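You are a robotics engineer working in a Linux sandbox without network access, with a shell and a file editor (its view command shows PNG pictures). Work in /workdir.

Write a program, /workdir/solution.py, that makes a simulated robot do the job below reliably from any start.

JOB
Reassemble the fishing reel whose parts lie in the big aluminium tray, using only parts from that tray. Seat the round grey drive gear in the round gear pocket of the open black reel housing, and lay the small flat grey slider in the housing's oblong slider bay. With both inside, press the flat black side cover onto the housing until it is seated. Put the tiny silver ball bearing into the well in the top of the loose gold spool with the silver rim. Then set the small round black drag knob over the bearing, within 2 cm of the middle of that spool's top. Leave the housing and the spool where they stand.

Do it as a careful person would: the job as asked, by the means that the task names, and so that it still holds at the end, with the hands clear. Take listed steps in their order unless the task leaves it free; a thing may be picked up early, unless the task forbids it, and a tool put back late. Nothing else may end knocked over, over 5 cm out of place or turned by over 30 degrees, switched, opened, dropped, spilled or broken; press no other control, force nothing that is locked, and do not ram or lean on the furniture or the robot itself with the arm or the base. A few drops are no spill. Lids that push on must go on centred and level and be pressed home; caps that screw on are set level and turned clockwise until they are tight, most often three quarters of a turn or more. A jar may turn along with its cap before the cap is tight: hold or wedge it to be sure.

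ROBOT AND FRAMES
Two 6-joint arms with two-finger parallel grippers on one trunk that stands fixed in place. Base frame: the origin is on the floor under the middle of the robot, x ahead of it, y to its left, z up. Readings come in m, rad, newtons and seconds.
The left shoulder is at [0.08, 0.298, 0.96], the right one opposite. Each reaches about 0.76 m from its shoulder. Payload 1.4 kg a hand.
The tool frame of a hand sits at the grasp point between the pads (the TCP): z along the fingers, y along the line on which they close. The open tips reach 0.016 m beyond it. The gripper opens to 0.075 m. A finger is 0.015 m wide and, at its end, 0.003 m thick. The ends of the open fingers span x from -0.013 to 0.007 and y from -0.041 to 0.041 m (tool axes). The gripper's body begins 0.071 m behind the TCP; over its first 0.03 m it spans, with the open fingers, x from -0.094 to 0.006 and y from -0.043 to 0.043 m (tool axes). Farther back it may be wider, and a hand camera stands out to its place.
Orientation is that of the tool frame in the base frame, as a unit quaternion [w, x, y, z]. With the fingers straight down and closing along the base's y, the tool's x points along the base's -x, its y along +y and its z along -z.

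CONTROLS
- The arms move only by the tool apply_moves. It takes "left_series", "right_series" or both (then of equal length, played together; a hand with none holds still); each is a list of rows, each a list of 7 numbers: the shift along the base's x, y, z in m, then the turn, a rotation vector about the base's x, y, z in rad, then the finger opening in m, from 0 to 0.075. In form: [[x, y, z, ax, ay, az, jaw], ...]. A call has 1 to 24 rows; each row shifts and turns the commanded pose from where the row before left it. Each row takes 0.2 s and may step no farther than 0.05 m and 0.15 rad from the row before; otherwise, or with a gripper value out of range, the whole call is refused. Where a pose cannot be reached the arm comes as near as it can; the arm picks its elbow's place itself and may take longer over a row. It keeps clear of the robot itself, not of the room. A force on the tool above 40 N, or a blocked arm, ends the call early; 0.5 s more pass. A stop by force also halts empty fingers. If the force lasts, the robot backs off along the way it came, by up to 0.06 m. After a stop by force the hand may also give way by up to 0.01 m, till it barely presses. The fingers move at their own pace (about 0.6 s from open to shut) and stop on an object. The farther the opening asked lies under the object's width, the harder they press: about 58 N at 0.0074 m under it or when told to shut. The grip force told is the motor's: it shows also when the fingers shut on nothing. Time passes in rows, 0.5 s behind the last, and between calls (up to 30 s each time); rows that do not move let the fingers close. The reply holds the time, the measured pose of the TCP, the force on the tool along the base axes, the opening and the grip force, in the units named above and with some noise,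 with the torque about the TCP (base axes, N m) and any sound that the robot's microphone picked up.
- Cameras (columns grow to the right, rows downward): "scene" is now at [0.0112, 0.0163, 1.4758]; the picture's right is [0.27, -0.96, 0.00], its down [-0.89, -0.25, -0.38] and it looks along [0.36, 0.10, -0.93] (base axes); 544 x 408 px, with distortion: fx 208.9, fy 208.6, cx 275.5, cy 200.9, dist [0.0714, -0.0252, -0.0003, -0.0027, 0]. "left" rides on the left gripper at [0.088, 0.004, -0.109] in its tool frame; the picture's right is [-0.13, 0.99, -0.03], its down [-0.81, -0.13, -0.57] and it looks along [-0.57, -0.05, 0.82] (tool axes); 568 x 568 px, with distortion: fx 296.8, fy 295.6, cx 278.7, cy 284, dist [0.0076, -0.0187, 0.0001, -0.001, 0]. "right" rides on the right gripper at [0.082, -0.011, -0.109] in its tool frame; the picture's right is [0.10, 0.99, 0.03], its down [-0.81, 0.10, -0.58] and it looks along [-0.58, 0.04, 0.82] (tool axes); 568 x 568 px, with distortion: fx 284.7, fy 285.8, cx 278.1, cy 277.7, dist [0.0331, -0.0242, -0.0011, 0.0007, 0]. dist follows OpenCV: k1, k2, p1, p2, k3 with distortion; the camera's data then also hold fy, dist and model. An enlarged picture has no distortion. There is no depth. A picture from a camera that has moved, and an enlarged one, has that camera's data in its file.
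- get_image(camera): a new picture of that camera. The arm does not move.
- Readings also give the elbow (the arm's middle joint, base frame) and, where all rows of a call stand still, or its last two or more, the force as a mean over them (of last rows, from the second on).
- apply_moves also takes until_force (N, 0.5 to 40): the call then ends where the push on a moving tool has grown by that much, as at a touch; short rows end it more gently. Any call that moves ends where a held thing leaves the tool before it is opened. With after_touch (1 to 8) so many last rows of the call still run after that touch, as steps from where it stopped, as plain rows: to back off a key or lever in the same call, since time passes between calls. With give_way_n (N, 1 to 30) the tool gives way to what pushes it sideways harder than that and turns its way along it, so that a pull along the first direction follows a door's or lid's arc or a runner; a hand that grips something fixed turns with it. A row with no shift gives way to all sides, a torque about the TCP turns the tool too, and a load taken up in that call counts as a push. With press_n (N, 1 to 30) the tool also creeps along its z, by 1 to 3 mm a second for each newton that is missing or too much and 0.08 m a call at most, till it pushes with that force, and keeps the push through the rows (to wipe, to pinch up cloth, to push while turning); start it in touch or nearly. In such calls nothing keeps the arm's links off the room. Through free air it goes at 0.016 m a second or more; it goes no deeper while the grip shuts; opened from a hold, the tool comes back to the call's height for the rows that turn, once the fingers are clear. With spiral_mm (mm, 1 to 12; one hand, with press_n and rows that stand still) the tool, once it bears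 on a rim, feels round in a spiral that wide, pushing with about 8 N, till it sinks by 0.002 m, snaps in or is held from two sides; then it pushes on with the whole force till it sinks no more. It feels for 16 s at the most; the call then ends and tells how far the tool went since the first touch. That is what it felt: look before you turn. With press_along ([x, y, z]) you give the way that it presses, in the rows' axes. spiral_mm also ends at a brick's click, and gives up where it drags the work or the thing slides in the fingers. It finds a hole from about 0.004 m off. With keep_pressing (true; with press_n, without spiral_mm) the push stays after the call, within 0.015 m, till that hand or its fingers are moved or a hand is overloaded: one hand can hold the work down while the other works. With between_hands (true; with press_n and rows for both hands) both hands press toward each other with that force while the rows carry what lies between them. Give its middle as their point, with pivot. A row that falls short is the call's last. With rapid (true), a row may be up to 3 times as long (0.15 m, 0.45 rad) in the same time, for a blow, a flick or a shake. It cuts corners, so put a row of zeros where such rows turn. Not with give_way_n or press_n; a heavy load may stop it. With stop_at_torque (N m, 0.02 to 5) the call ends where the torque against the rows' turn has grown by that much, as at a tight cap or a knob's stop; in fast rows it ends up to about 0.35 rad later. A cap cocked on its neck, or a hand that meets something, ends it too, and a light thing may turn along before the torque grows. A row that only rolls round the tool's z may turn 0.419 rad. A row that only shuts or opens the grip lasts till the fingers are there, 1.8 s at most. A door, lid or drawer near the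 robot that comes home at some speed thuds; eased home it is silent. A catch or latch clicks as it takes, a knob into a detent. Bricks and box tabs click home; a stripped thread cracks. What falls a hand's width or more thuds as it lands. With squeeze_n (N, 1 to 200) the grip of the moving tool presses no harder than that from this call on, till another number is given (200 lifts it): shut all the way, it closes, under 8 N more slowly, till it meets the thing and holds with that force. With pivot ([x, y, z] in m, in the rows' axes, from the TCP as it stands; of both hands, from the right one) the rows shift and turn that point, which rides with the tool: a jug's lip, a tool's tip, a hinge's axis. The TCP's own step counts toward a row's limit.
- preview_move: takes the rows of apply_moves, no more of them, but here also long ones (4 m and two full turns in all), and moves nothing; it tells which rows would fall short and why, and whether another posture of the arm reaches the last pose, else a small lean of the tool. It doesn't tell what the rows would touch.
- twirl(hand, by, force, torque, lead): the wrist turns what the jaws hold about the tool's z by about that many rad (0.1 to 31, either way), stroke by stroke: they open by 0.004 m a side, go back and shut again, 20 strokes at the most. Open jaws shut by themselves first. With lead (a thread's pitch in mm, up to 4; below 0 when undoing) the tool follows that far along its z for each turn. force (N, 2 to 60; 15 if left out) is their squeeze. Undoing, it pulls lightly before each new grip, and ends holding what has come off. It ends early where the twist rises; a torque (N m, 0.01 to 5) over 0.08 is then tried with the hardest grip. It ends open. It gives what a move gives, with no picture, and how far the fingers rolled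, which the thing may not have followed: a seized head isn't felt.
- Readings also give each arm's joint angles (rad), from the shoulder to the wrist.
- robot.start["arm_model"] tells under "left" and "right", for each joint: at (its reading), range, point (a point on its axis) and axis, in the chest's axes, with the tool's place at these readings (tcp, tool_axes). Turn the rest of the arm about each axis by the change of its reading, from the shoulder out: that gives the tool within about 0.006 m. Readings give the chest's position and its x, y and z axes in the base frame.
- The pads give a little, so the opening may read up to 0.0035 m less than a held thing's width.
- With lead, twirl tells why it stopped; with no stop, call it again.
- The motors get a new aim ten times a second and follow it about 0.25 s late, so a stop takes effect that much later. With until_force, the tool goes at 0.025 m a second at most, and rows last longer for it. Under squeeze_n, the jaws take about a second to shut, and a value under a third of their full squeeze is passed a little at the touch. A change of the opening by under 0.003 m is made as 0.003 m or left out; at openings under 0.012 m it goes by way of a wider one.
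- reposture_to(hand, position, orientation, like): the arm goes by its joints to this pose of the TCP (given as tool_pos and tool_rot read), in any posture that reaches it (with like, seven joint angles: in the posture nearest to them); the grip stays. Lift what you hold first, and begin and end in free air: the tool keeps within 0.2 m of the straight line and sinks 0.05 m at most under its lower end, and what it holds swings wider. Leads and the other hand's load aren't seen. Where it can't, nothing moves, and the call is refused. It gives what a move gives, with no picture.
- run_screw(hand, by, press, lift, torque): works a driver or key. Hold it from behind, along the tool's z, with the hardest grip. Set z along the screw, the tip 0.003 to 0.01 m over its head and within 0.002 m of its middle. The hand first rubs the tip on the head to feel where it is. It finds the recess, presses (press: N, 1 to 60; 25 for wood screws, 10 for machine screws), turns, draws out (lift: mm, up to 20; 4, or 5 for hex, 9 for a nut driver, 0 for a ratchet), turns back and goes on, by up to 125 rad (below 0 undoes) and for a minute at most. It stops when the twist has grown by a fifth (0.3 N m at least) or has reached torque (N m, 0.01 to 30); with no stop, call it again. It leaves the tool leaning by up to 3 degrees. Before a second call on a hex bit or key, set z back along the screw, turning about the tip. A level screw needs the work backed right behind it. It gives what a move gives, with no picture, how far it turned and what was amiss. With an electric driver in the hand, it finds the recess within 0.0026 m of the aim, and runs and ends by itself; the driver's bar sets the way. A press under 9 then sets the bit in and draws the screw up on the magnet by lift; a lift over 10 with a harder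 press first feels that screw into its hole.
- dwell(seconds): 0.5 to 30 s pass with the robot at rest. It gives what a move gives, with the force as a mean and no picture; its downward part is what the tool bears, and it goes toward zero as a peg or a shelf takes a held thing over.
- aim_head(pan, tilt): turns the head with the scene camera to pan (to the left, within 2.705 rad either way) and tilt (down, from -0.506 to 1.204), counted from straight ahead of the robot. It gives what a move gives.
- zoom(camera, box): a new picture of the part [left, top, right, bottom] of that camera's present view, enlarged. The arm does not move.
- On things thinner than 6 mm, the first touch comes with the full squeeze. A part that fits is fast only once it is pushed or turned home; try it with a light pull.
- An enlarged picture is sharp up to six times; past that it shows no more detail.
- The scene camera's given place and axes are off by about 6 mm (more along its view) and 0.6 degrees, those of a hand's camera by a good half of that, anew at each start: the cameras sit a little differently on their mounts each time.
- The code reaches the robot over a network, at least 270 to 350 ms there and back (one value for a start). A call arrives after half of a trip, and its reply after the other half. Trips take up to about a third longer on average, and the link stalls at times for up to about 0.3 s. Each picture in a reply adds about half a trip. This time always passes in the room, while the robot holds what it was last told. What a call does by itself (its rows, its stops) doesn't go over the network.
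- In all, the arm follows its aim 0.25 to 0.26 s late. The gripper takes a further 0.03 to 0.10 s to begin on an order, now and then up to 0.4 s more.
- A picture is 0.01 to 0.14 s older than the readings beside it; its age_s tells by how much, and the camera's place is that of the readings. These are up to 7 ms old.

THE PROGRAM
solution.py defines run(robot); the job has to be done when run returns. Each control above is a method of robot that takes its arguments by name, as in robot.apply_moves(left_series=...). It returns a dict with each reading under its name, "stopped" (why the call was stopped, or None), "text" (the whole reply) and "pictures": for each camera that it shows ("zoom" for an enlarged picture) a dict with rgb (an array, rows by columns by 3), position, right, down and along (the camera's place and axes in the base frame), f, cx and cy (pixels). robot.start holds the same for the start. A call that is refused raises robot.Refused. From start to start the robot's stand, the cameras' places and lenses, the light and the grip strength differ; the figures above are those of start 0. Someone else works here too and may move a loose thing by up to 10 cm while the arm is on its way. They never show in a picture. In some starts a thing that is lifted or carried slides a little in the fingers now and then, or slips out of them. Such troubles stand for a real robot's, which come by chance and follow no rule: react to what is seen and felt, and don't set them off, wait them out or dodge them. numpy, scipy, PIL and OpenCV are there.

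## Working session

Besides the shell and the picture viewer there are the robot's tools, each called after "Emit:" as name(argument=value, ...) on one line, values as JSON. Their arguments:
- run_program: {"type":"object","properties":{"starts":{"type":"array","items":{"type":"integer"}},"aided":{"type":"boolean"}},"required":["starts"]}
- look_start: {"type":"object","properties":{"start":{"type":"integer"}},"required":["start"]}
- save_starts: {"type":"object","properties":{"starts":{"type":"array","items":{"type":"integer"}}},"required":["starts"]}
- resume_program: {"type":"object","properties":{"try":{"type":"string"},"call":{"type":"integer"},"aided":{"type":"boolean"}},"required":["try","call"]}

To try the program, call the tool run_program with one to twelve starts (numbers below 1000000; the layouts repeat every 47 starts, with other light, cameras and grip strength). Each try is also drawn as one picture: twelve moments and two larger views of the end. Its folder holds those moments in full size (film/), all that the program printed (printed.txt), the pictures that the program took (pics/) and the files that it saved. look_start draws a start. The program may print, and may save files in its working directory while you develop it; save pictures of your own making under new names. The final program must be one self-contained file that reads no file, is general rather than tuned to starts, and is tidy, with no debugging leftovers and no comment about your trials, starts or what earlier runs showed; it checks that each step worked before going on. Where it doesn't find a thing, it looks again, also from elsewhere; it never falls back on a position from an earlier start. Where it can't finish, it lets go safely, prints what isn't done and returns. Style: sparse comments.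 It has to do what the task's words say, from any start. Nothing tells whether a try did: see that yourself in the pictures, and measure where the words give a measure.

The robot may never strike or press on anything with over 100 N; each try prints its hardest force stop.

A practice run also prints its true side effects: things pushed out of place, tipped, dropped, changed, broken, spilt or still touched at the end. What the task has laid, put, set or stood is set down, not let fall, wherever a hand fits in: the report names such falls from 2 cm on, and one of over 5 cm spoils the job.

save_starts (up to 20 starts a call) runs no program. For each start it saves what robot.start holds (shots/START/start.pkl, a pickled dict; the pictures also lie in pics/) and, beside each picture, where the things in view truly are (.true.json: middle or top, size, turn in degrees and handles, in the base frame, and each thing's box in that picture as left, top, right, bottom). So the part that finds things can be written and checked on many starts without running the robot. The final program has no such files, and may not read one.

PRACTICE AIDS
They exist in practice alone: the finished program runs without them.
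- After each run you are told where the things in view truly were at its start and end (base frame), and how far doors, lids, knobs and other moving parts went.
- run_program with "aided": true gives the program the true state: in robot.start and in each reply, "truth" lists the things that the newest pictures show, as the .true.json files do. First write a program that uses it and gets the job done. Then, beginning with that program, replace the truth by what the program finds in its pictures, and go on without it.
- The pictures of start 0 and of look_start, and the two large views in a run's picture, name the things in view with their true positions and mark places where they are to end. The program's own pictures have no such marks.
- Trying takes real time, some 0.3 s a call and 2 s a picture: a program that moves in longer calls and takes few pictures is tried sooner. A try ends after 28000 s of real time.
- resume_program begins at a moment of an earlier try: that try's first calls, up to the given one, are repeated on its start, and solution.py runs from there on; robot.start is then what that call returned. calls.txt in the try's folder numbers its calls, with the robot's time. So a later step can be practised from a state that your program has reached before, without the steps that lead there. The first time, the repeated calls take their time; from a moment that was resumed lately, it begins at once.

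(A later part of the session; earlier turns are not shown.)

View /workdir/m.png

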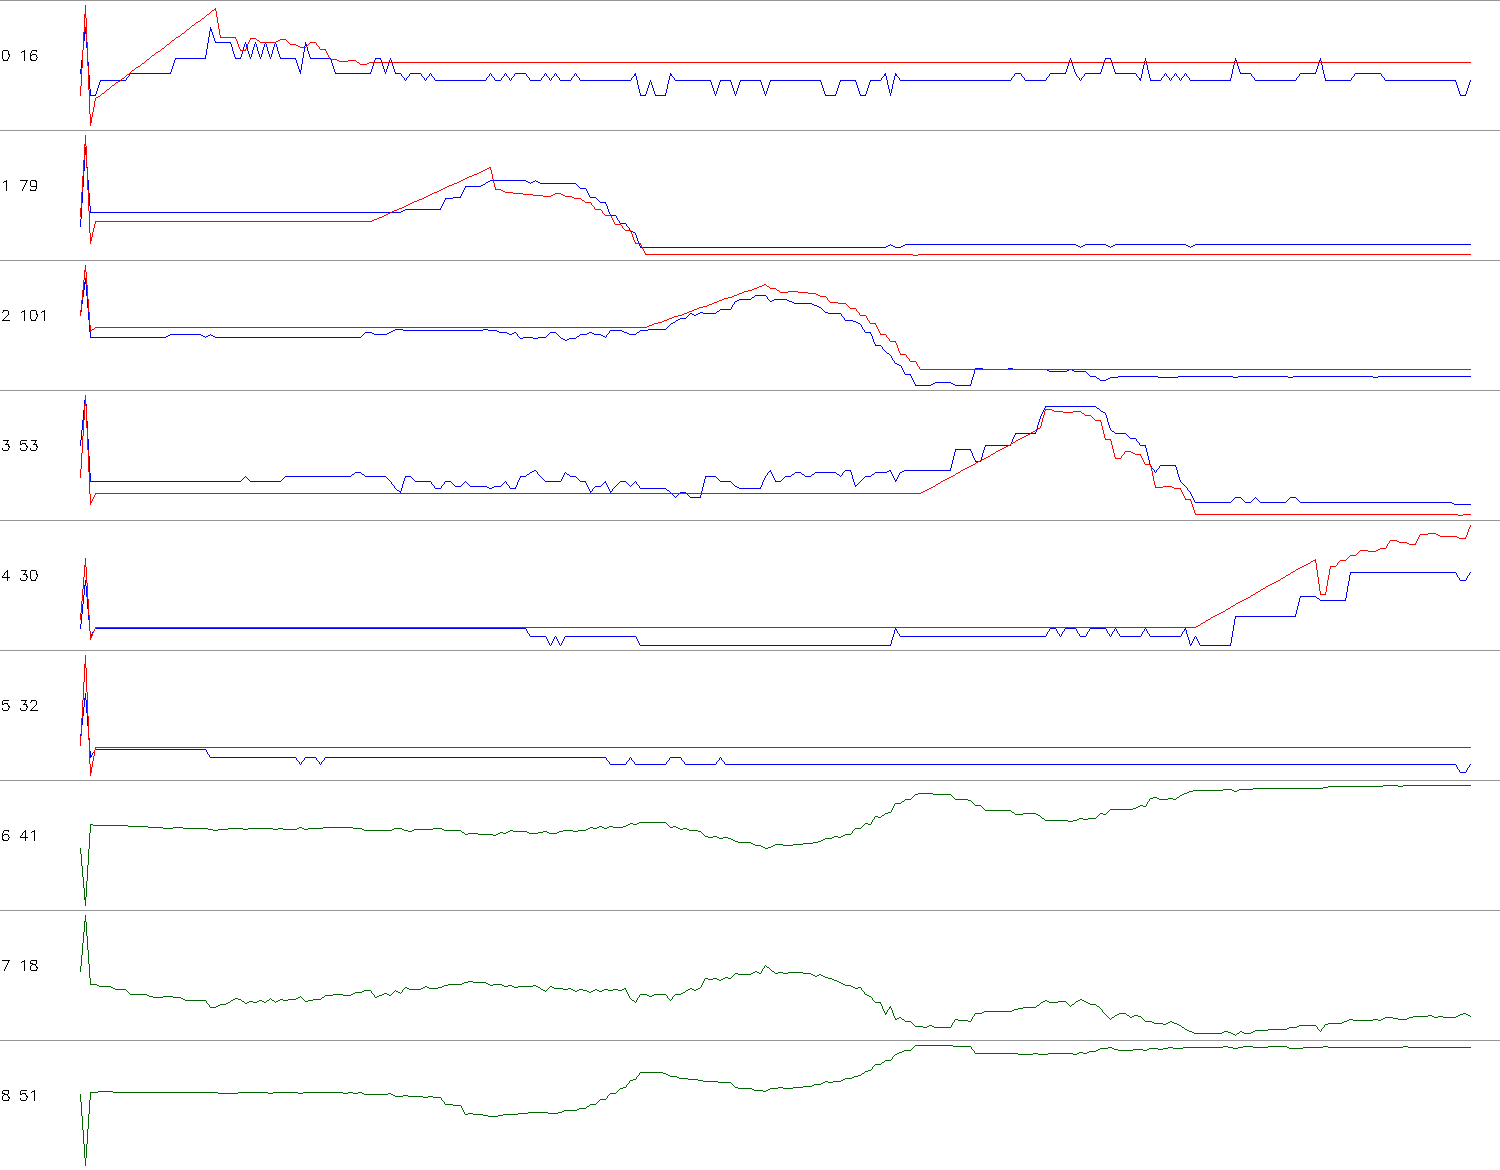

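```bash
cd /workdir && ls && ls dev runs && cat dev/lib.py && cat solution.py
```

```text
ba.pkl
dev
e0.pkl
e1.pkl
e2.pkl
m.png
m_left.png
m_scene.png
pics
runs
shots
solution.py
start0
t1.py
t2.py
t3.py
t4.py
tools_truth.py
dev:
__pycache__
ba.py
base.py
eba.py
eba2.py
errfit.py
kin.py
lib.py
mont.py
pick.py
shapes.py

runs:
004_start5
005_start5
006_start37
007_start37
008_start1
009_start1
010_start6
import numpy as np, pickle, os, time, sys
from scipy.spatial.transform import Rotation as Rot
DOWN=np.array([[-1.,0,0],[0,1,0],[0,0,-1]])
def Rz(a): return Rot.from_rotvec([0,0,a]).as_matrix()
def Ry(a): return Rot.from_rotvec([0,a,0]).as_matrix()
def Rx(a): return Rot.from_rotvec([a,0,0]).as_matrix()
class Arm:
    def __init__(s,robot,side='left'):
        s.r=robot; s.side=side; s.last=robot.start; s.jaw=0.075; s.log=[]; s.T={}
        s.note(robot.start)
    def note(s,r):
        t=r.get('truth')
        if t:
            if isinstance(t,dict): t=t.get('things',[])
            for x in t: s.T[x['name']]=x
    @property
    def p(s): return np.array(s.last[s.side+'_tool_pos'])
    @property
    def R(s):
        q=s.last[s.side+'_tool_rot']; return Rot.from_quat([q[1],q[2],q[3],q[0]]).as_matrix()
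    def rows(s,rows,**k):
        s.last=s.r.apply_moves(**{s.side+'_series':[[float(v) for v in r] for r in rows]},**k); s.note(s.last); return s.last
    def shift(s,d,w=(0,0,0),step=0.03,tail=0,**k):
        d=np.array(d,float);w=np.array(w,float)
        n=int(max(1,np.ceil(np.linalg.norm(d)/step),np.ceil(np.linalg.norm(w)/0.12)))
        rows=[[*(d/n),*(w/n),s.jaw]]*n+[[0]*6+[s.jaw]]*tail
        for i in range(0,len(rows),24): r=s.rows(rows[i:i+24],**k)
        return r
    def goto(s,p,R,**k):
        return s.shift(np.array(p)-s.p,Rot.from_matrix(R@s.R.T).as_rotvec(),**k)
    def pic(s,tag,box=None,cam=None):
        cam=cam or s.side
        r=s.r.get_image(camera=cam) if box is None else s.r.zoom(camera=cam,box=[int(v) for v in box])
        s.note(r)
        P=dict(r['pictures'][cam if box is None else 'zoom']); P['tag']=tag; P['box']=box
        P['read']={k:v for k,v in s.last.items() if k not in('pictures','text','truth','arm_model')}
        P['read2']={k:v for k,v in r.items() if k not in('pictures','text','truth')}
        P['truth']=dict(s.T)
        s.log.append(P); return P
    def save(s): pickle.dump(s.log,open('log.pkl','wb'))
def proj(P,X):
    d=np.array(X)-P['position']; z=d@P['along']
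    return np.array([P['cx']+P['f']*(d@P['right'])/z,P['cy']+P.get('fy',P['f'])*(d@P['down'])/z])
def boxat(uv,h):
    u=np.clip(uv[0],h,568-h);v=np.clip(uv[1],h,568-h); return [u-h,v-h,u+h,v+h]
class Kin:
    J=[0,1,3,4,5,6]
    def __init__(s,start,side):
        m=start['arm_model'][side]; c=np.array(start['chest position'])
        s.at=np.array(m['at'])[s.J]; s.lim=np.array(m['range'])[s.J]
        s.pt=np.array(m['point'])[s.J]+c; ax=np.array(m['axis'])[s.J]; s.ax=ax/np.linalg.norm(ax,axis=1)[:,None]
        s.tcp=np.array(m['tcp'])+c; s.R0=Rot.from_matrix(np.array(m['tool_axes']).T).as_matrix()
    def fk(s,q,jac=False):
        R=np.eye(3);t=np.zeros(3);A=[];P=[]
        for a,p,M in zip(s.ax,s.pt,Rot.from_rotvec(s.ax*(q-s.at)[:,None]).as_matrix()):
            A.append(R@a);P.append(R@p+t); t=t+R@(p-M@p);R=R@M
        p=R@s.tcp+t
        if not jac: return p,R@s.R0
        A=np.array(A); return p,R@s.R0,np.vstack([np.cross(A,p-np.array(P)).T,A.T])
    def ik(s,p,R,q):
        q=np.array(q,float)
        for _ in range(60):
            p1,R1,J=s.fk(q,True); e=np.r_[p-p1,Rot.from_matrix(R@R1.T).as_rotvec()]
            if np.abs(e).max()<1e-6: break
            d=np.linalg.solve(J.T@J+1e-6*np.eye(6),J.T@e); q+=d*min(1,0.3/np.abs(d).max()); q[2]=max(q[2],0.27)
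        return q,np.abs(e).max()<1e-4 and np.all(q>s.lim[:,0]) and np.all(q<s.lim[:,1])
class Arm2(Arm):
    def __init__(s,robot,side):
        super().__init__(robot,side); s.K=Kin(robot.start,side); s.cp=s.p; s.cR=s.R; s.hist=[]
    @property
    def q(s): return np.array(s.last[s.side+'_joint angles'])[Kin.J]
    def rows(s,rows,**k):
        for r in rows: s.cp=s.cp+r[:3]; s.cR=Rot.from_rotvec(r[3:6]).as_matrix()@s.cR
        r=super().rows(rows,**k)
        s.hist.append(dict(cp=s.cp,cR=s.cR,p=s.p,R=s.R,q=s.q,F=r[s.side+'_wrist_force'],M=r[s.side+'_wrist_torque'],t=r['clock'],stopped=r['stopped']))
        return r
    def cmd(s,p,R,**k): return s.shift(np.array(p)-s.cp,Rot.from_matrix(R@s.cR.T).as_rotvec(),**k)
    def lag(s):
        return s.K.ik(s.cp,s.cR,s.q)[0]-s.K.ik(s.p,s.R,s.q)[0]
def ori(yaw,tilt): return Rz(np.radians(yaw))@Ry(-np.radians(tilt))@DOWN
np.set_printoptions(precision=2,suppress=True,linewidth=200)
def jmove(a,p,R,zmin=0):
    q0,_=a.K.ik(a.cp,a.cR,a.q); q1,ok=a.K.ik(p,R,seed(a,p,R))
    n=int(max(1,np.ceil(np.linalg.norm(p-a.cp)/0.025),np.ceil(np.abs(q1-q0).max()/0.09),np.ceil(np.linalg.norm(Rot.from_matrix(R@a.cR.T).as_rotvec())/0.09)))
    rows=[];pp,RR=a.cp,a.cR
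    for i in range(1,n+1):
        p1,R1=a.K.fk(q0+(q1-q0)*i/n); p1[2]=max(p1[2],zmin); rows.append([*(p1-pp),*Rot.from_matrix(R1@RR.T).as_rotvec(),a.jaw]); pp,RR=p1,R1
    for i in range(0,n,24): a.rows(np.array(rows[i:i+24]))
def seed(a,p,R):
    d=p-a.K.pt[0]; az=np.arctan2(d[1],d[0]); sg=a.K.ax[0][2]
    yaw=np.arctan2(-R[0,1],R[1,1])
    return np.array([sg*az,0.8,1.2,1.1,1.57,sg*((az-yaw+np.pi)%(2*np.pi)-np.pi)])
import sys; sys.path.insert(0,'/workdir/dev')
from lib import *
np.set_printoptions(precision=1)
def run(robot):
    a=Arm2(robot,'left')
    g=np.array([0.47,0.10,0.86]); jmove(a,g,ori(-25,15))
    qc=a.K.ik(a.cp,a.cR,a.q)[0]
    def go(qs):
        rows=[];pp,RR=a.cp,a.cR
        for q in qs:
            p1,R1=a.K.fk(q); rows.append([*(p1-pp),*Rot.from_matrix(R1@RR.T).as_rotvec(),a.jaw]); pp,RR=p1,R1
        a.rows(np.array(rows))
    band=np.array([4,18,14,12,5,8])/1000
    go([qc+3*band*t for t in (.33,.66,1)]); l1=qc+3*band-a.q
    go([qc+3*band*t for t in (.66,.33,0,-.33)]); l2=qc-band-a.q
    print('lags',l1*1000,l2*1000)
    qc=a.q+(l1+l2)/2; go([qc])
    for j in range(5):
        e=np.eye(6)[j]; col=a.K.fk(qc,True)[2][:3,j]; p0=a.p; st=[0.5,1.5,1.5,1.2,0.7][j]; out=[]
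        pos=lambda:(a.p-p0)@col/(col@col)*1000
        for i in range(1,25): go([qc+e*i*st/1000]); out.append(pos())
        print(j,'step',st,np.array(out))
        qc=qc+e*out[-1]/1000; go([qc]); p0=a.p; out=[]; x=0
        for k in np.arange(0.6,2.01,0.1):
            go([qc-e*band[j]*k,qc]); d=pos()-x; x+=d; qc=qc+e*d/1000; out.append(d); go([qc])
        print(j,'pulse',np.array(out))
    pickle.dump(a.hist,open('hist.pkl','wb'))
```

```bash
cd /workdir && cat dev/shapes.py && cat dev/eba.py && cat dev/ba.py && cat dev/mont.py && cat tools_truth.py
```

```text
import numpy as np
from scipy.spatial import ConvexHull
def ring(r,z,c=(0,0),n=24,ph=0):
    a=(np.arange(n)+ph)*2*np.pi/n; r=r*np.sqrt(2*np.pi/n/np.sin(2*np.pi/n))
    return np.c_[c[0]+r*np.cos(a),c[1]+r*np.sin(a),np.full(n,z)]
def lathe(prof,c=(0,0),n=24,ph=0): return np.vstack([ring(r,z,c,n,ph) for r,z in prof])
def prism(xy,z0,z1): xy=np.reshape(xy,(-1,2)); return np.vstack([np.c_[xy,np.full(len(xy),z)] for z in (z0,z1)])
def rod(r,x0,x1,y,z,n=16): return lathe([(r,x0),(r,x1)],(y,z),n)[:,[2,0,1]]
def tube(path):
    path=np.reshape(path,(-1,5)); t=np.gradient(path[:,:2],axis=0); t/=np.linalg.norm(t,axis=1)[:,None]; a=np.arange(12)*np.pi/6
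    R=[np.c_[x-ty*w*np.cos(a),y+tx*w*np.cos(a),z+h*np.sin(a)] for (x,y,w,h,z),(tx,ty) in zip(path,t)]
    return [np.vstack(p) for p in zip(R,R[1:])]
def rot2(p,d): c,s=np.cos(np.radians(d)),np.sin(np.radians(d)); return np.array(p,float)@np.array([[c,s],[-s,c]])
P0={'out': [[17.51, 17.49], [10.69, 23.5], [-8.32, 24.65], [-25.41, 21.74], [-35.32, 13.87], [-38.41, 0.93], [-32.54, -13.96], [-14.84, -17.57], [8.34, -17.78], [17.34, -9.38]], 'ears': [[11.4, 25.29], [-26.07, 23.5], [-36.15, -9.82], [-9.67, -19.58]], 'ear': [3.0, 1.35], 'hz': [0.45, 16.89, 6.08, 17.15, 1.0, 2.6], 'cz': [2.5, 4.24, 2.01, 4.54, 9.13, 10.89, 7.01, 4.45], 'neck': [8.5, 11.81, 4.96, 24.64, 3.8, 31.68], 'stem': [[7.4, -17, 7.5, 5, 7.5], [11.5, -24.5, 6.7, 5, 7.3], [20.75, -29.5, 5.7, 4.5, 6.7], [28.67, -33.94, 5.2, 4, 6.2], [33.76, -41.6, 4.8, 3.6, 5.7], [34.8, -49, 4.5, 3.5, 5.3], [35.6, -57, 4.3, 3.5, 5]], 'foot': [[6, -58.4, 1.8, 3.5, 5.3], [20, -58.8, 2.7, 4.8, 5.3], [35, -59.7, 3.2, 5.2, 5.3], [50, -61.2, 2.7, 4.8, 5.3], [67.4, -63.5, 1.8, 3.5, 5.3]], 'gear': [13.3, 0.1, 4.3, 3.84, 15.6, 2.6, 17, 3.0], 'knob': [12.7, 0.1, 3.1, 3, 4.5, 2.1, 11.8, 10, 1.0], 'spool': [21.2, 29.5, 31.3, 11.8, 32.2, 21.2, 1.4, 14.6, 14.2, 20.3], 'bear': [5.5, 4, 4.5, 3.2], 'plate': [[-11.22, -1.61], [-4.15, -12.53], [4.9, -13.04], [10.75, -7.62], [10.2, 10.95], [8.32, 13.13], [-6.38, 13.9], [-10.21, 10.28]], 'sl': [0.2, 1.59, 3.91, -8.25, 8.91, 7.88, 4.29, 5.95], 'r1': [[-8.32, 2.56], [-8.67, -2.83], [-3.78, -11.04]], 'r2': [[6.08, 3.56], [8.89, -0.91], [8.71, -7.86], [5.26, -11.14]], 'pocket': [0, 0, 2.9, 2.5, 14.1, 6, 15.6]}
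P0={k:np.array(v,float) for k,v in P0.items()}
def wall(path,w,z0,z1):
    t=np.gradient(path,axis=0); t/=np.linalg.norm(t,axis=1)[:,None]; n=np.c_[-t[:,1],t[:,0]]
    R=[np.array([[*(p+a*w*m),z] for a,z in ((-1,z0),(1,z0),(-1,z1-w),(1,z1-w),(-.7,z1-.3*w),(.7,z1-.3*w),(0,z1))]) for p,m in zip(path,n)]
    return [np.vstack(p) for p in zip(R,R[1:])]
def build(name,p):
    if name=='housing':
        h=p['hz'];n=p['neck']
        o=p['out']*h[4]; e=np.roll(o,-1,0)-o; e/=np.linalg.norm(e,axis=1)[:,None]; m=np.c_[-e[:,1],e[:,0]]; m2=np.roll(m,1,0); inn=o+h[5]*(m+m2)/(1+(m*m2).sum(1))[:,None]; k=p['pocket']
        return [prism(o,h[0],2)]+[lathe([(p['ear'][0],h[2]),(p['ear'][0],h[3])],e,16) for e in p['ears']]+[rod(n[2],17,n[3],n[0],n[1]),rod(n[4],24,n[5],n[0],n[1])]+tube(p['stem'])+tube(p['foot'])+[prism([o[a],o[a-1],inn[a-1],inn[a]],1.9,h[1]) for a in range(10)],[ring(p['ear'][1],h[3],e,12) for e in p['ears']]+[ring(k[2],max(k[3],2),k[:2]),ring(k[4],k[5],k[:2],48)]
    if name=='cover':
        c=p['cz']
        return [prism(p['out'],c[0],c[1])]+[lathe([(p['ear'][0],c[2]),(p['ear'][0],c[3])],e,16) for e in p['ears']]+[lathe([(c[5],c[1]),(c[6],c[4])])],[ring(p['ear'][1],c[3],e,12) for e in p['ears']]+[ring(c[7],c[4])]
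    if name=='gear':
        g=p['gear']; return [lathe([(g[0],g[1]),(g[0],g[2])],n=32),lathe([(g[3],g[2]),(g[3],g[4]),(g[7],g[6])])],[ring(g[5],g[6])]
    if name=='knob':
        k=p['knob']; return [lathe([(k[0],k[1]),(k[0],k[2]),(k[3],k[4])],n=12,ph=.5),np.array([(a*(k[5]-u*k[8]),b*(k[6]-v*k[8]),z) for a in(-1,1) for b in(-1,1) for u,v,z in((0,1,k[2]),(1,0,k[2]),(0,1,k[7]-k[8]),(1,0,k[7]-k[8]),(1,1,k[7]))])],[]
    if name=='spool':
        s=p['spool']; return [lathe([(s[0],s[1]),(s[0],s[2]),(s[9],s[4])],n=48),lathe([(s[5],s[6]),(s[5],s[7])],n=48),lathe([(s[8],s[7]),(s[8],s[1])],n=32)],[ring(s[3],s[4],n=32)]
    if name=='bearing':
        b=p['bear']; return [lathe([(b[0],0),(b[0],b[1])])],[ring(b[2],b[1]),ring(b[3],b[1])]
    if name=='slider':
        s=p['sl']; return [prism(p['plate'],s[0],s[1]),rod(s[2],s[3],s[4],s[5],s[6])]+wall(p['r1'],1.2,s[1],s[7])+wall(p['r2'],1.2,s[1],s[7]),[]
class Model:
    def __init__(s,solids,loops,step=0.7):
        s.V=np.vstack(solids+loops); E=[];planes=[];s.first=[];o=0
        for k,v in enumerate(solids):
            h=ConvexHull(v); s.first.append(sum(map(len,planes))); planes.append(np.unique(h.equations.round(5),axis=0))
            for f,(tri,nb) in enumerate(zip(h.simplices,h.neighbors)):
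                for i,g in enumerate(nb):
                    n1,n2=h.equations[f,:3],h.equations[g,:3]
                    if g>f and n1@n2<0.99999: E.append((o+tri[i-1],o+tri[i-2],n1,n2,n1@n2<0.68,k))
            o+=len(v)
        up=np.array([0,0,1.])
        for v in loops:
            E+=[(o+i,o+(i+1)%len(v),up,up,True,-1) for i in range(len(v))]; o+=len(v)
        S=[]
        for a,b,n1,n2,c,k in E:
            n=max(1,round(np.linalg.norm(s.V[a]-s.V[b])/step)); S+=[(a,b,(i+.5)/n,n1,n2,c,k) for i in range(n)]
        s.a,s.b,s.t,s.n1,s.n2,s.crease,s.own=map(np.array,zip(*S)); s.planes=np.vstack(planes)
        s.X=s.pts(s.V); s.T=s.V[s.b]-s.V[s.a]; s.T/=np.linalg.norm(s.T,axis=1)[:,None]
    def pts(s,V): return V[s.a]*(1-s.t[:,None])+V[s.b]*s.t[:,None]
    def hit(s,eye,X,grow=0):
        den=(X-eye)@s.planes[:,:3].T; num=grow-(s.planes[:,:3]@eye+s.planes[:,3]); t=num/np.where(np.abs(den)<1e-9,1e-9,den)
        t0=np.maximum.reduceat(np.where(den<0,t,-np.inf),s.first,axis=1); t1=np.minimum.reduceat(np.where(den>=0,t,np.inf),s.first,axis=1)
        return np.where((t0<t1)&(t1>0),t0,np.inf).min(1)
    def edges(s,eye):
        d=eye-s.X; f1=(d*s.n1).sum(1)>0; f2=(d*s.n2).sum(1)>0
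        i=np.flatnonzero((f1!=f2)|(f1&s.crease)); i=i[s.hit(eye,s.X[i],-0.05)>1]
        N=np.cross(s.T[i],d[i]); l=np.linalg.norm(N,axis=1); N/=l[:,None]; N*=np.where((N*(s.n1+s.n2)[i]).sum(1)<0,-1,1)[:,None]
        k=l/np.linalg.norm(d[i],axis=1)>0.25; i=i[k];N=N[k]
        return i,N,np.isinf(s.hit(eye,s.X[i]+0.15*N))&np.isinf(s.hit(eye,s.X[i]+0.6*N))&(f1!=f2)[i]
import sys; sys.path.insert(0,'/workdir/dev')
from pick import *
from shapes import *
def gray(P):
    if 'g' not in P: P['g']=cv2.GaussianBlur(P['rgb'].astype(np.float32).mean(2),(0,0),0.7)
    return P['g']
def measure(g,uv,n,pol,L):
    o=np.arange(-L-1,L+1.01,0.5 if L<12 else 1); t=np.c_[-n[:,1],n[:,0]]; pr=0
    for a in (-1,0,1):
        m=(uv[:,None]+a*t[:,None]+o[None,:,None]*n[:,None]).astype(np.float32); pr=pr+cv2.remap(g,m[...,0],m[...,1],cv2.INTER_CUBIC,borderMode=cv2.BORDER_REPLICATE)/3
    h=o[1]-o[0]; d=(pr[:,2:]-pr[:,:-2])/(2*h); d=np.where(pol[:,None],d,np.abs(d)); o=o[1:-1]
    c=d[:,1:-1]; pk=(c>=d[:,:-2])&(c>d[:,2:])&(c>1.2)
    sc=pk*np.sqrt(np.maximum(c,0)/(pr[:,2:-2]+20))*np.exp(-0.5*(o[1:-1]/(0.7*L))**2); k=sc.argmax(1); r=np.arange(len(k))
    a,b,c=d[r,k],d[r,k+1],d[r,k+2]
    return o[k+1]+h*np.clip(0.5*(a-c)/np.minimum(a-2*b+c,-1e-6),-.5,.5),np.where(sc[r,k]>0,b,0)
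def omat(o): return Rz(o[2]),np.array([o[0],o[1],Z0])
Z0=760.7
def finger_mask(P,uv):
    r=P['read'];s=P['side'];Q=r[s+'_tool_rot'];Rt=Rot.from_quat([*Q[1:],Q[0]]).as_matrix();R,C=pose(P); m=np.zeros((568,568),np.uint8)
    for sg in (1,-1):
        X=np.array([(x,sg*(y+r[s+'_finger_gap']*500),z) for x,y,z in [(10,-5,20),(10,8,20),(-20,-5,-8),(10,32,-58),(10,-5,-58),(-90,-5,-58),(-90,30,-58)]])/1000
        cv2.fillConvexPoly(m,cv2.convexHull(np.clip(project(P,R,C,X@Rt.T+r[s+'_tool_pos']),-2e4,2e4).astype(np.int32)),1)
    if 'dist' in P: m[375:]=1
    u=np.clip(uv.round().astype(int),0,567); return m[u[:,1],u[:,0]]>0
def samples(P,R,C,M,O):
    out=[]
    for n,m in M.items():
        Ro,to=omat(O[n]); c=project(P,R,C,to)
        if ((to-C)@R)[2]<30 or np.abs(c-284).max()>284+P['f']*(90 if n=='housing' else 40)/((to-C)@R)[2]: continue
        i,N,outer=m.edges((C-to)@Ro); X=m.X[i]@Ro.T+to; uv=project(P,R,C,X)
        k=(np.abs(uv-283.5).max(1)<279)&~finger_mask(P,uv)
        if 'dist' in P: k&=outer
        elif n in('housing','cover'): k&=outer|(m.own[i]==-1)|((m.own[i]>=1)&(m.own[i]<=5)&(m.X[i,2]>(16 if n=='housing' else 2)))
        for n2,m2 in M.items():
            if n2!=n and np.linalg.norm(O[n][:2]-O[n2][:2])<130: R2,t2=omat(O[n2]); k&=np.isinf(m2.hit((C-t2)@R2,(X-t2)@R2,0.7))
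        if k.sum()<5: continue
        i,N,outer,X,uv=i[k],N[k]@Ro.T,outer[k],X[k],uv[k]
        t=project(P,R,C,X+0.05*m.T[i]@Ro.T)-uv; t/=np.linalg.norm(t,axis=1)[:,None]; nn=np.c_[-t[:,1],t[:,0]]
        sc=((project(P,R,C,X+0.05*N)-uv)*nn).sum(1)/0.05; nn*=np.sign(sc)[:,None]
        out.append(dict(n=n,i=i,N=N,X=X,uv=uv,nn=nn,sc=np.abs(sc),pol=outer&(n in('housing','cover','knob'))&~((n=='housing')&(m.own[i]==6)),outer=outer))
    return out
def cat(S,k): return np.concatenate([s[k] for s in S])
def resid(P,s,L):
    d,st=measure(gray(P),s['uv'],s['nn'],s['pol'],L)
    w=np.minimum(st/8,1)*np.where(s['outer'],1,0.6)/(1+(d/(0.25*L))**2)
    return d/s['sc'],w/(0.05**2+(0.3/s['sc'])**2)
def fitcam(Ps,R,C,M,O,Ls):
    R0,C0=R,C
    for L in Ls:
        H=np.diag([1/.01**2]*3+[1/3.**2]*3)*L; g=-H@np.r_[Rot.from_matrix(R@R0.T).as_rotvec(),C-C0]
        for P in Ps:
            for s in samples(P,R,C,M,O):
                r,w=resid(P,s,max(2,L*np.median(s['sc']))); w=w/(1+L)**2; J=-np.c_[np.cross(s['X']-C,s['N']),s['N']]; H+=J.T@(J*w[:,None]); g+=J.T@(w*r)
        d=np.linalg.solve(H,g); R=Rot.from_rotvec(d[:3]).as_matrix()@R; C=C+d[3:]
    return R,C
def coarse(P,R,C,M,O):
    S=samples(P,R,C,M,O); k=cat(S,'pol'); X=cat(S,'X')[k][::2]; nn=cat(S,'nn')[k][::2]
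    g=cv2.GaussianBlur(np.log(gray(P)+20),(0,0),1.5); gy,gx=np.gradient(g)
    D=np.array([(x,y,z) for x in np.arange(-20,21,1.) for y in np.arange(-20,21,1.) for z in (-9,-6,-3,0,3,6,9)])
    u=np.clip(project(P,R,C+D[:,None],X).round().astype(int),0,567); sc=np.clip(gx[u[...,1],u[...,0]]*nn[:,0]+gy[u[...,1],u[...,0]]*nn[:,1],-.1,.2).sum(1)
    return C+D[sc.argmax()]
def overlay(P,R,C,M,O,up=1,gamma=0.7):
    im=cv2.resize((255*(P['rgb']/255.)**gamma).astype(np.uint8),None,fx=up,fy=up)
    for s in samples(P,R,C,M,O):
        for u,o in zip((s['uv']+.5)*up-.5,s['outer']): cv2.circle(im,(int(u[0]*16),int(u[1]*16)),10,(255,0,0) if o else (0,255,0),-1,cv2.LINE_AA,4)
    return im
O0={k:np.array([v[0],v[1],np.radians(v[2])]) for k,v in dict(housing=(475.7,-7,-122),gear=(477,-168,0),slider=(482,-55,-108),bearing=(306,-57,0),spool=(324,68,0),knob=(373,-15,166),cover=(*(np.array([321,-8])+rot2([10.5,-3],-96)),-96)).items()}
if __name__=='__main__':
    M={n:Model(*build(n,P0)) for n in O0}; V={}
    for n in [f'A{i}' for i in list(range(0,36,2))+[48,72,74,76,78,80,82]]+[f'B{i}' for i in range(0,54,2) if i not in (18,30,48)]:
        P,R,C=get(n); C=coarse(P,R,C*1000,M,O0); V[n]=fitcam([P],R,C,M,O0,[5,4,3,3,2,2,1.5,1.5,1])
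    pickle.dump((V,O0,P0),open('e0.pkl','wb'))
    mont([overlay(get(n[0]+str(int(n[1:])+k))[0],*V[n],M,O0) for n,k in (('A10',0),('A12',1),('B12',1),('A26',1),('B26',1),('A78',1))],'m.png',3)
import sys; sys.path.insert(0,'/workdir/dev')
from lib import *
import cv2
from scipy.optimize import least_squares
from scipy.sparse import lil_matrix
def KD(P): return np.array([[P['f'],0,P['cx']],[0,P.get('fy',P['f']),P['cy']],[0,0,1.]]),np.array(P.get('dist',np.zeros(5)),float)
def pose(P): return Rot.from_matrix(np.array([P['right'],P['down'],P['along']]).T).as_matrix(),np.array(P['position'],float)
def project(P,R,C,X):
    K,D=KD(P); Y=(X-C)@R; z=np.maximum(Y[...,2],1e-3); x=Y[...,0]/z;y=Y[...,1]/z; r2=np.minimum(x*x+y*y,2.2); k=1+D[0]*r2+D[1]*r2*r2
    return np.stack([K[0,0]*(x*k+2*D[2]*x*y+D[3]*(r2+2*x*x))+K[0,2],K[1,1]*(y*k+D[2]*(r2+2*y*y)+2*D[3]*x*y)+K[1,2]],-1)
def rect(P,R,C,o,ex,ey,n,res):
    u,v=np.meshgrid(np.arange(n[0]),np.arange(n[1])); X=o+u[...,None]*res*ex+v[...,None]*res*ey
    m=project(P,R,C,X).astype(np.float32)
    return cv2.remap(P['rgb'],m[...,0],m[...,1],cv2.INTER_CUBIC),m
if __name__=='__main__':
    A=pickle.load(open('runs/006_start37/log.pkl','rb'));B=pickle.load(open('runs/007_start37/log.pkl','rb'))
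    V=[(f'A{i}',A[i]) for i in list(range(0,36,2))+[48,72,74,76,78,80]]+[(f'B{i}',B[i]) for i in range(0,54,2) if B[i]["rgb"][:250].mean()>90]
    z0=0.762; res=0.0005; o=np.array([0.25,-0.27,z0]); ex=np.array([0,1.,0]); ey=np.array([1.,0,0])
    sift=cv2.SIFT_create(1500,contrastThreshold=0.012)
    poses=[pose(P) for _,P in V]
    for it in range(2):
        F=[]
        for (n,P),(R,C) in zip(V,poses):
            im,m=rect(P,R,C,o,ex,ey,(820,600),res)
            ok=(m[...,0]>4)&(m[...,0]<563)&(m[...,1]>4)&((m[...,1]<255)|((m[...,1]<370)&((m[...,0]<100)|(m[...,0]>500))))
            k,d=sift.detectAndCompute(cv2.cvtColor(im,cv2.COLOR_RGB2GRAY),cv2.erode(ok.astype(np.uint8),np.ones((9,9))))
            keep=np.array([x.size<14 for x in k]); p=np.array([x.pt for x in k])[keep]; d=d[keep]
            X=o+p[:,:1]*res*ex+p[:,1:]*res*ey; Y=(X-C)@R
            F.append((p,d,Y[:,:2]/Y[:,2:]))
        par={}
        def find(a):
            while par.setdefault(a,a)!=a: a=par[a]
            return a
        bf=cv2.BFMatcher()
        for i in range(len(V)):
            for j in range(i):
                ms=[m for m,n in bf.knnMatch(F[i][1],F[j][1],k=2) if m.distance<0.75*n.distance and np.linalg.norm(F[i][0][m.queryIdx]-F[j][0][m.trainIdx])<(80,10)[it]]
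                if len(ms)<10: continue
                a=np.array([F[i][0][m.queryIdx] for m in ms]);b=np.array([F[j][0][m.trainIdx] for m in ms])
                H,inl=cv2.findHomography(a,b,cv2.RANSAC,4)
                if H is None or inl.sum()<10: continue
                for m,o_ in zip(ms,inl.ravel()):
                    if o_: par[find((i,m.queryIdx))]=find((j,m.trainIdx))
        tr={}
        for k in list(par): tr.setdefault(find(k),[]).append(k)
        tr=[t for t in tr.values() if len(t)>=3 and len({a for a,_ in t})==len(t)]
        ci=np.array([a for t in tr for a,_ in t]); pi=np.array([k for k,t in enumerate(tr) for _ in t]); ob=np.array([F[a][2][b] for t in tr for a,b in t])
        X=np.array([o+np.mean([F[a][0][b] for a,b in t],0)@np.array([ex,ey])*res for t in tr])
        nc=len(V); print(len(tr),len(ci),np.bincount(ci,minlength=nc))
        Rs=np.array([p[0] for p in poses]);Cs=np.array([p[1] for p in poses]); C0=np.array([pose(P)[1] for _,P in V]); R0=np.array([pose(P)[0] for _,P in V])
        for k in range(40):
            Y=np.einsum('nij,ni->nj',Rs[ci],X[pi]-Cs[ci]); r=(Y[:,:2]/Y[:,2:]-ob)*290; e=np.linalg.norm(r,axis=1)
            w=1/np.sqrt(1+(e/max(0.25,10*0.7**k))**2)
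            D=np.zeros((len(ci),2,3));D[:,0,0]=D[:,1,1]=1/Y[:,2];D[:,:,2]=-Y[:,:2]/Y[:,2:]**2; D*=290*w[:,None,None]
            JX=np.einsum('nab,ncb->nac',D,Rs[ci]); JC=np.concatenate([np.cross(JX,(X[pi]-Cs[ci])[:,None,:]),-JX],2); r=r*w[:,None]
            U=np.zeros((nc,6,6));np.add.at(U,ci,np.einsum('nai,naj->nij',JC,JC)); gc=np.zeros((nc,6));np.add.at(gc,ci,np.einsum('nai,na->ni',JC,r))
            Vv=np.zeros((len(X),3,3));np.add.at(Vv,pi,np.einsum('nai,naj->nij',JX,JX)); gx=np.zeros((len(X),3));np.add.at(gx,pi,np.einsum('nai,na->ni',JX,r))
            wz=(0.3/0.002)**2 if k<12 else (0.3/0.05)**2
            Vv[:,2,2]+=wz;gx[:,2]+=wz*(X[:,2]-z0)
            U+=np.diag([1,1,1,100,100,100.]); gc[:,3:]+=100*(Cs-C0); gc[:,:3]+=Rot.from_matrix(Rs@R0.transpose(0,2,1)).as_rotvec()
            W=np.zeros((nc,6,len(X),3));W[ci,:,pi,:]=np.einsum('nai,naj->nij',JC,JX);W=W.reshape(nc*6,-1,3)
            Vi=np.linalg.inv(Vv); WV=np.einsum('cpi,pij->cpj',W,Vi).reshape(nc*6,-1); W=W.reshape(nc*6,-1)
            import scipy.linalg as sl
            dc=-np.linalg.solve(sl.block_diag(*U)-WV@W.T,gc.ravel()-WV@gx.ravel()); dx=-np.einsum('pij,pj->pi',Vi,gx+(W.T@dc).reshape(-1,3))
            dc=dc.reshape(-1,6); Rs=Rot.from_rotvec(dc[:,:3]).as_matrix()@Rs; Cs=Cs+dc[:,3:]; X=X+dx
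        print('median',np.median(e),np.percentile(e,90),np.abs(dc).max())
        poses=list(zip(Rs,Cs))
    pickle.dump(dict(names=[n for n,_ in V],R=Rs,C=Cs,X=X,cnt=np.bincount(ci,minlength=nc),len=np.bincount(pi)),open('ba.pkl','wb'))
    for (n,P),R,C in zip(V,Rs,Cs):
        R0,C0=pose(P); s=P['side']; Q=P['read'][s+'_tool_rot']; Rt=Rot.from_quat([*Q[1:],Q[0]]).as_matrix(); pt=np.array(P['read'][s+'_tool_pos'])
        w=Rot.from_matrix(R@R0.T).as_rotvec(); d=C+R@R0.T@(pt-C0)-pt
        print(n,'w',np.degrees(w).round(1),'wt',np.degrees(Rt.T@w).round(1),'dTCP',(d*1000).round(1),'tool',(Rt.T@d*1000).round(1))
import sys,pickle,numpy as np,cv2
def mont(ims,name,cols=3,size=None,labels=None,gamma=1):
    out=[]
    for i,im in enumerate(ims):
        im=np.ascontiguousarray(im)
        if im.ndim==2: im=np.dstack([im]*3)
        im=np.clip(im,0,255).astype(np.uint8)
        if gamma!=1: im=(255*(im/255.)**gamma).astype(np.uint8)
        if size: im=cv2.resize(im,(size,size) if np.isscalar(size) else size,interpolation=cv2.INTER_AREA)
        if labels: cv2.putText(im,str(labels[i]),(3,14),0,0.45,(255,255,0),1)
        out.append(im)
    h=max(i.shape[0] for i in out);w=max(i.shape[1] for i in out)
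    rows=(len(out)+cols-1)//cols
    W=np.zeros((rows*h,cols*w,3),np.uint8)
    for i,im in enumerate(out): W[i//cols*h:i//cols*h+im.shape[0],i%cols*w:i%cols*w+im.shape[1]]=im
    cv2.imwrite(name,W[...,::-1])
if __name__=='__main__':
    L=pickle.load(open(sys.argv[1]+'/log.pkl','rb'))
    idx=eval(sys.argv[2]); idx=[i for i in idx if i<len(L)]
    mont([L[i]['rgb'] for i in idx],'/workdir/m.png',int(sys.argv[3]),int(sys.argv[4]) or None,[f"{i} {L[i]['tag']}" for i in idx],float(sys.argv[5]) if len(sys.argv)>5 else 1)
import json,glob,sys,pickle
def truth(s):
    T={}
    for c in ('scene','left','right'):
        for t in json.load(open(f'shots/{s}/pics/000_{c}.true.json'))['things']:
            T.setdefault(t['name'],t)
    return T
if __name__=='__main__':
    names=set()
    for s in range(int(sys.argv[1]),int(sys.argv[2])):
        T=truth(s); names|=set(T)
        d=pickle.load(open(f'shots/{s}/start.pkl','rb'))
        print('---',s,d['left_tool_pos'],d['right_tool_pos'],d['head pan, tilt'])
        for n,t in T.items():
            if any(k in n for k in('plier','tissue','hammer')): continue
            print('   ',n,t.get('centre',t.get('top')),t.get('size'),t.get('yaw'),t.get('tilt'),t.get('foot_top_z'))
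    print(names)
```

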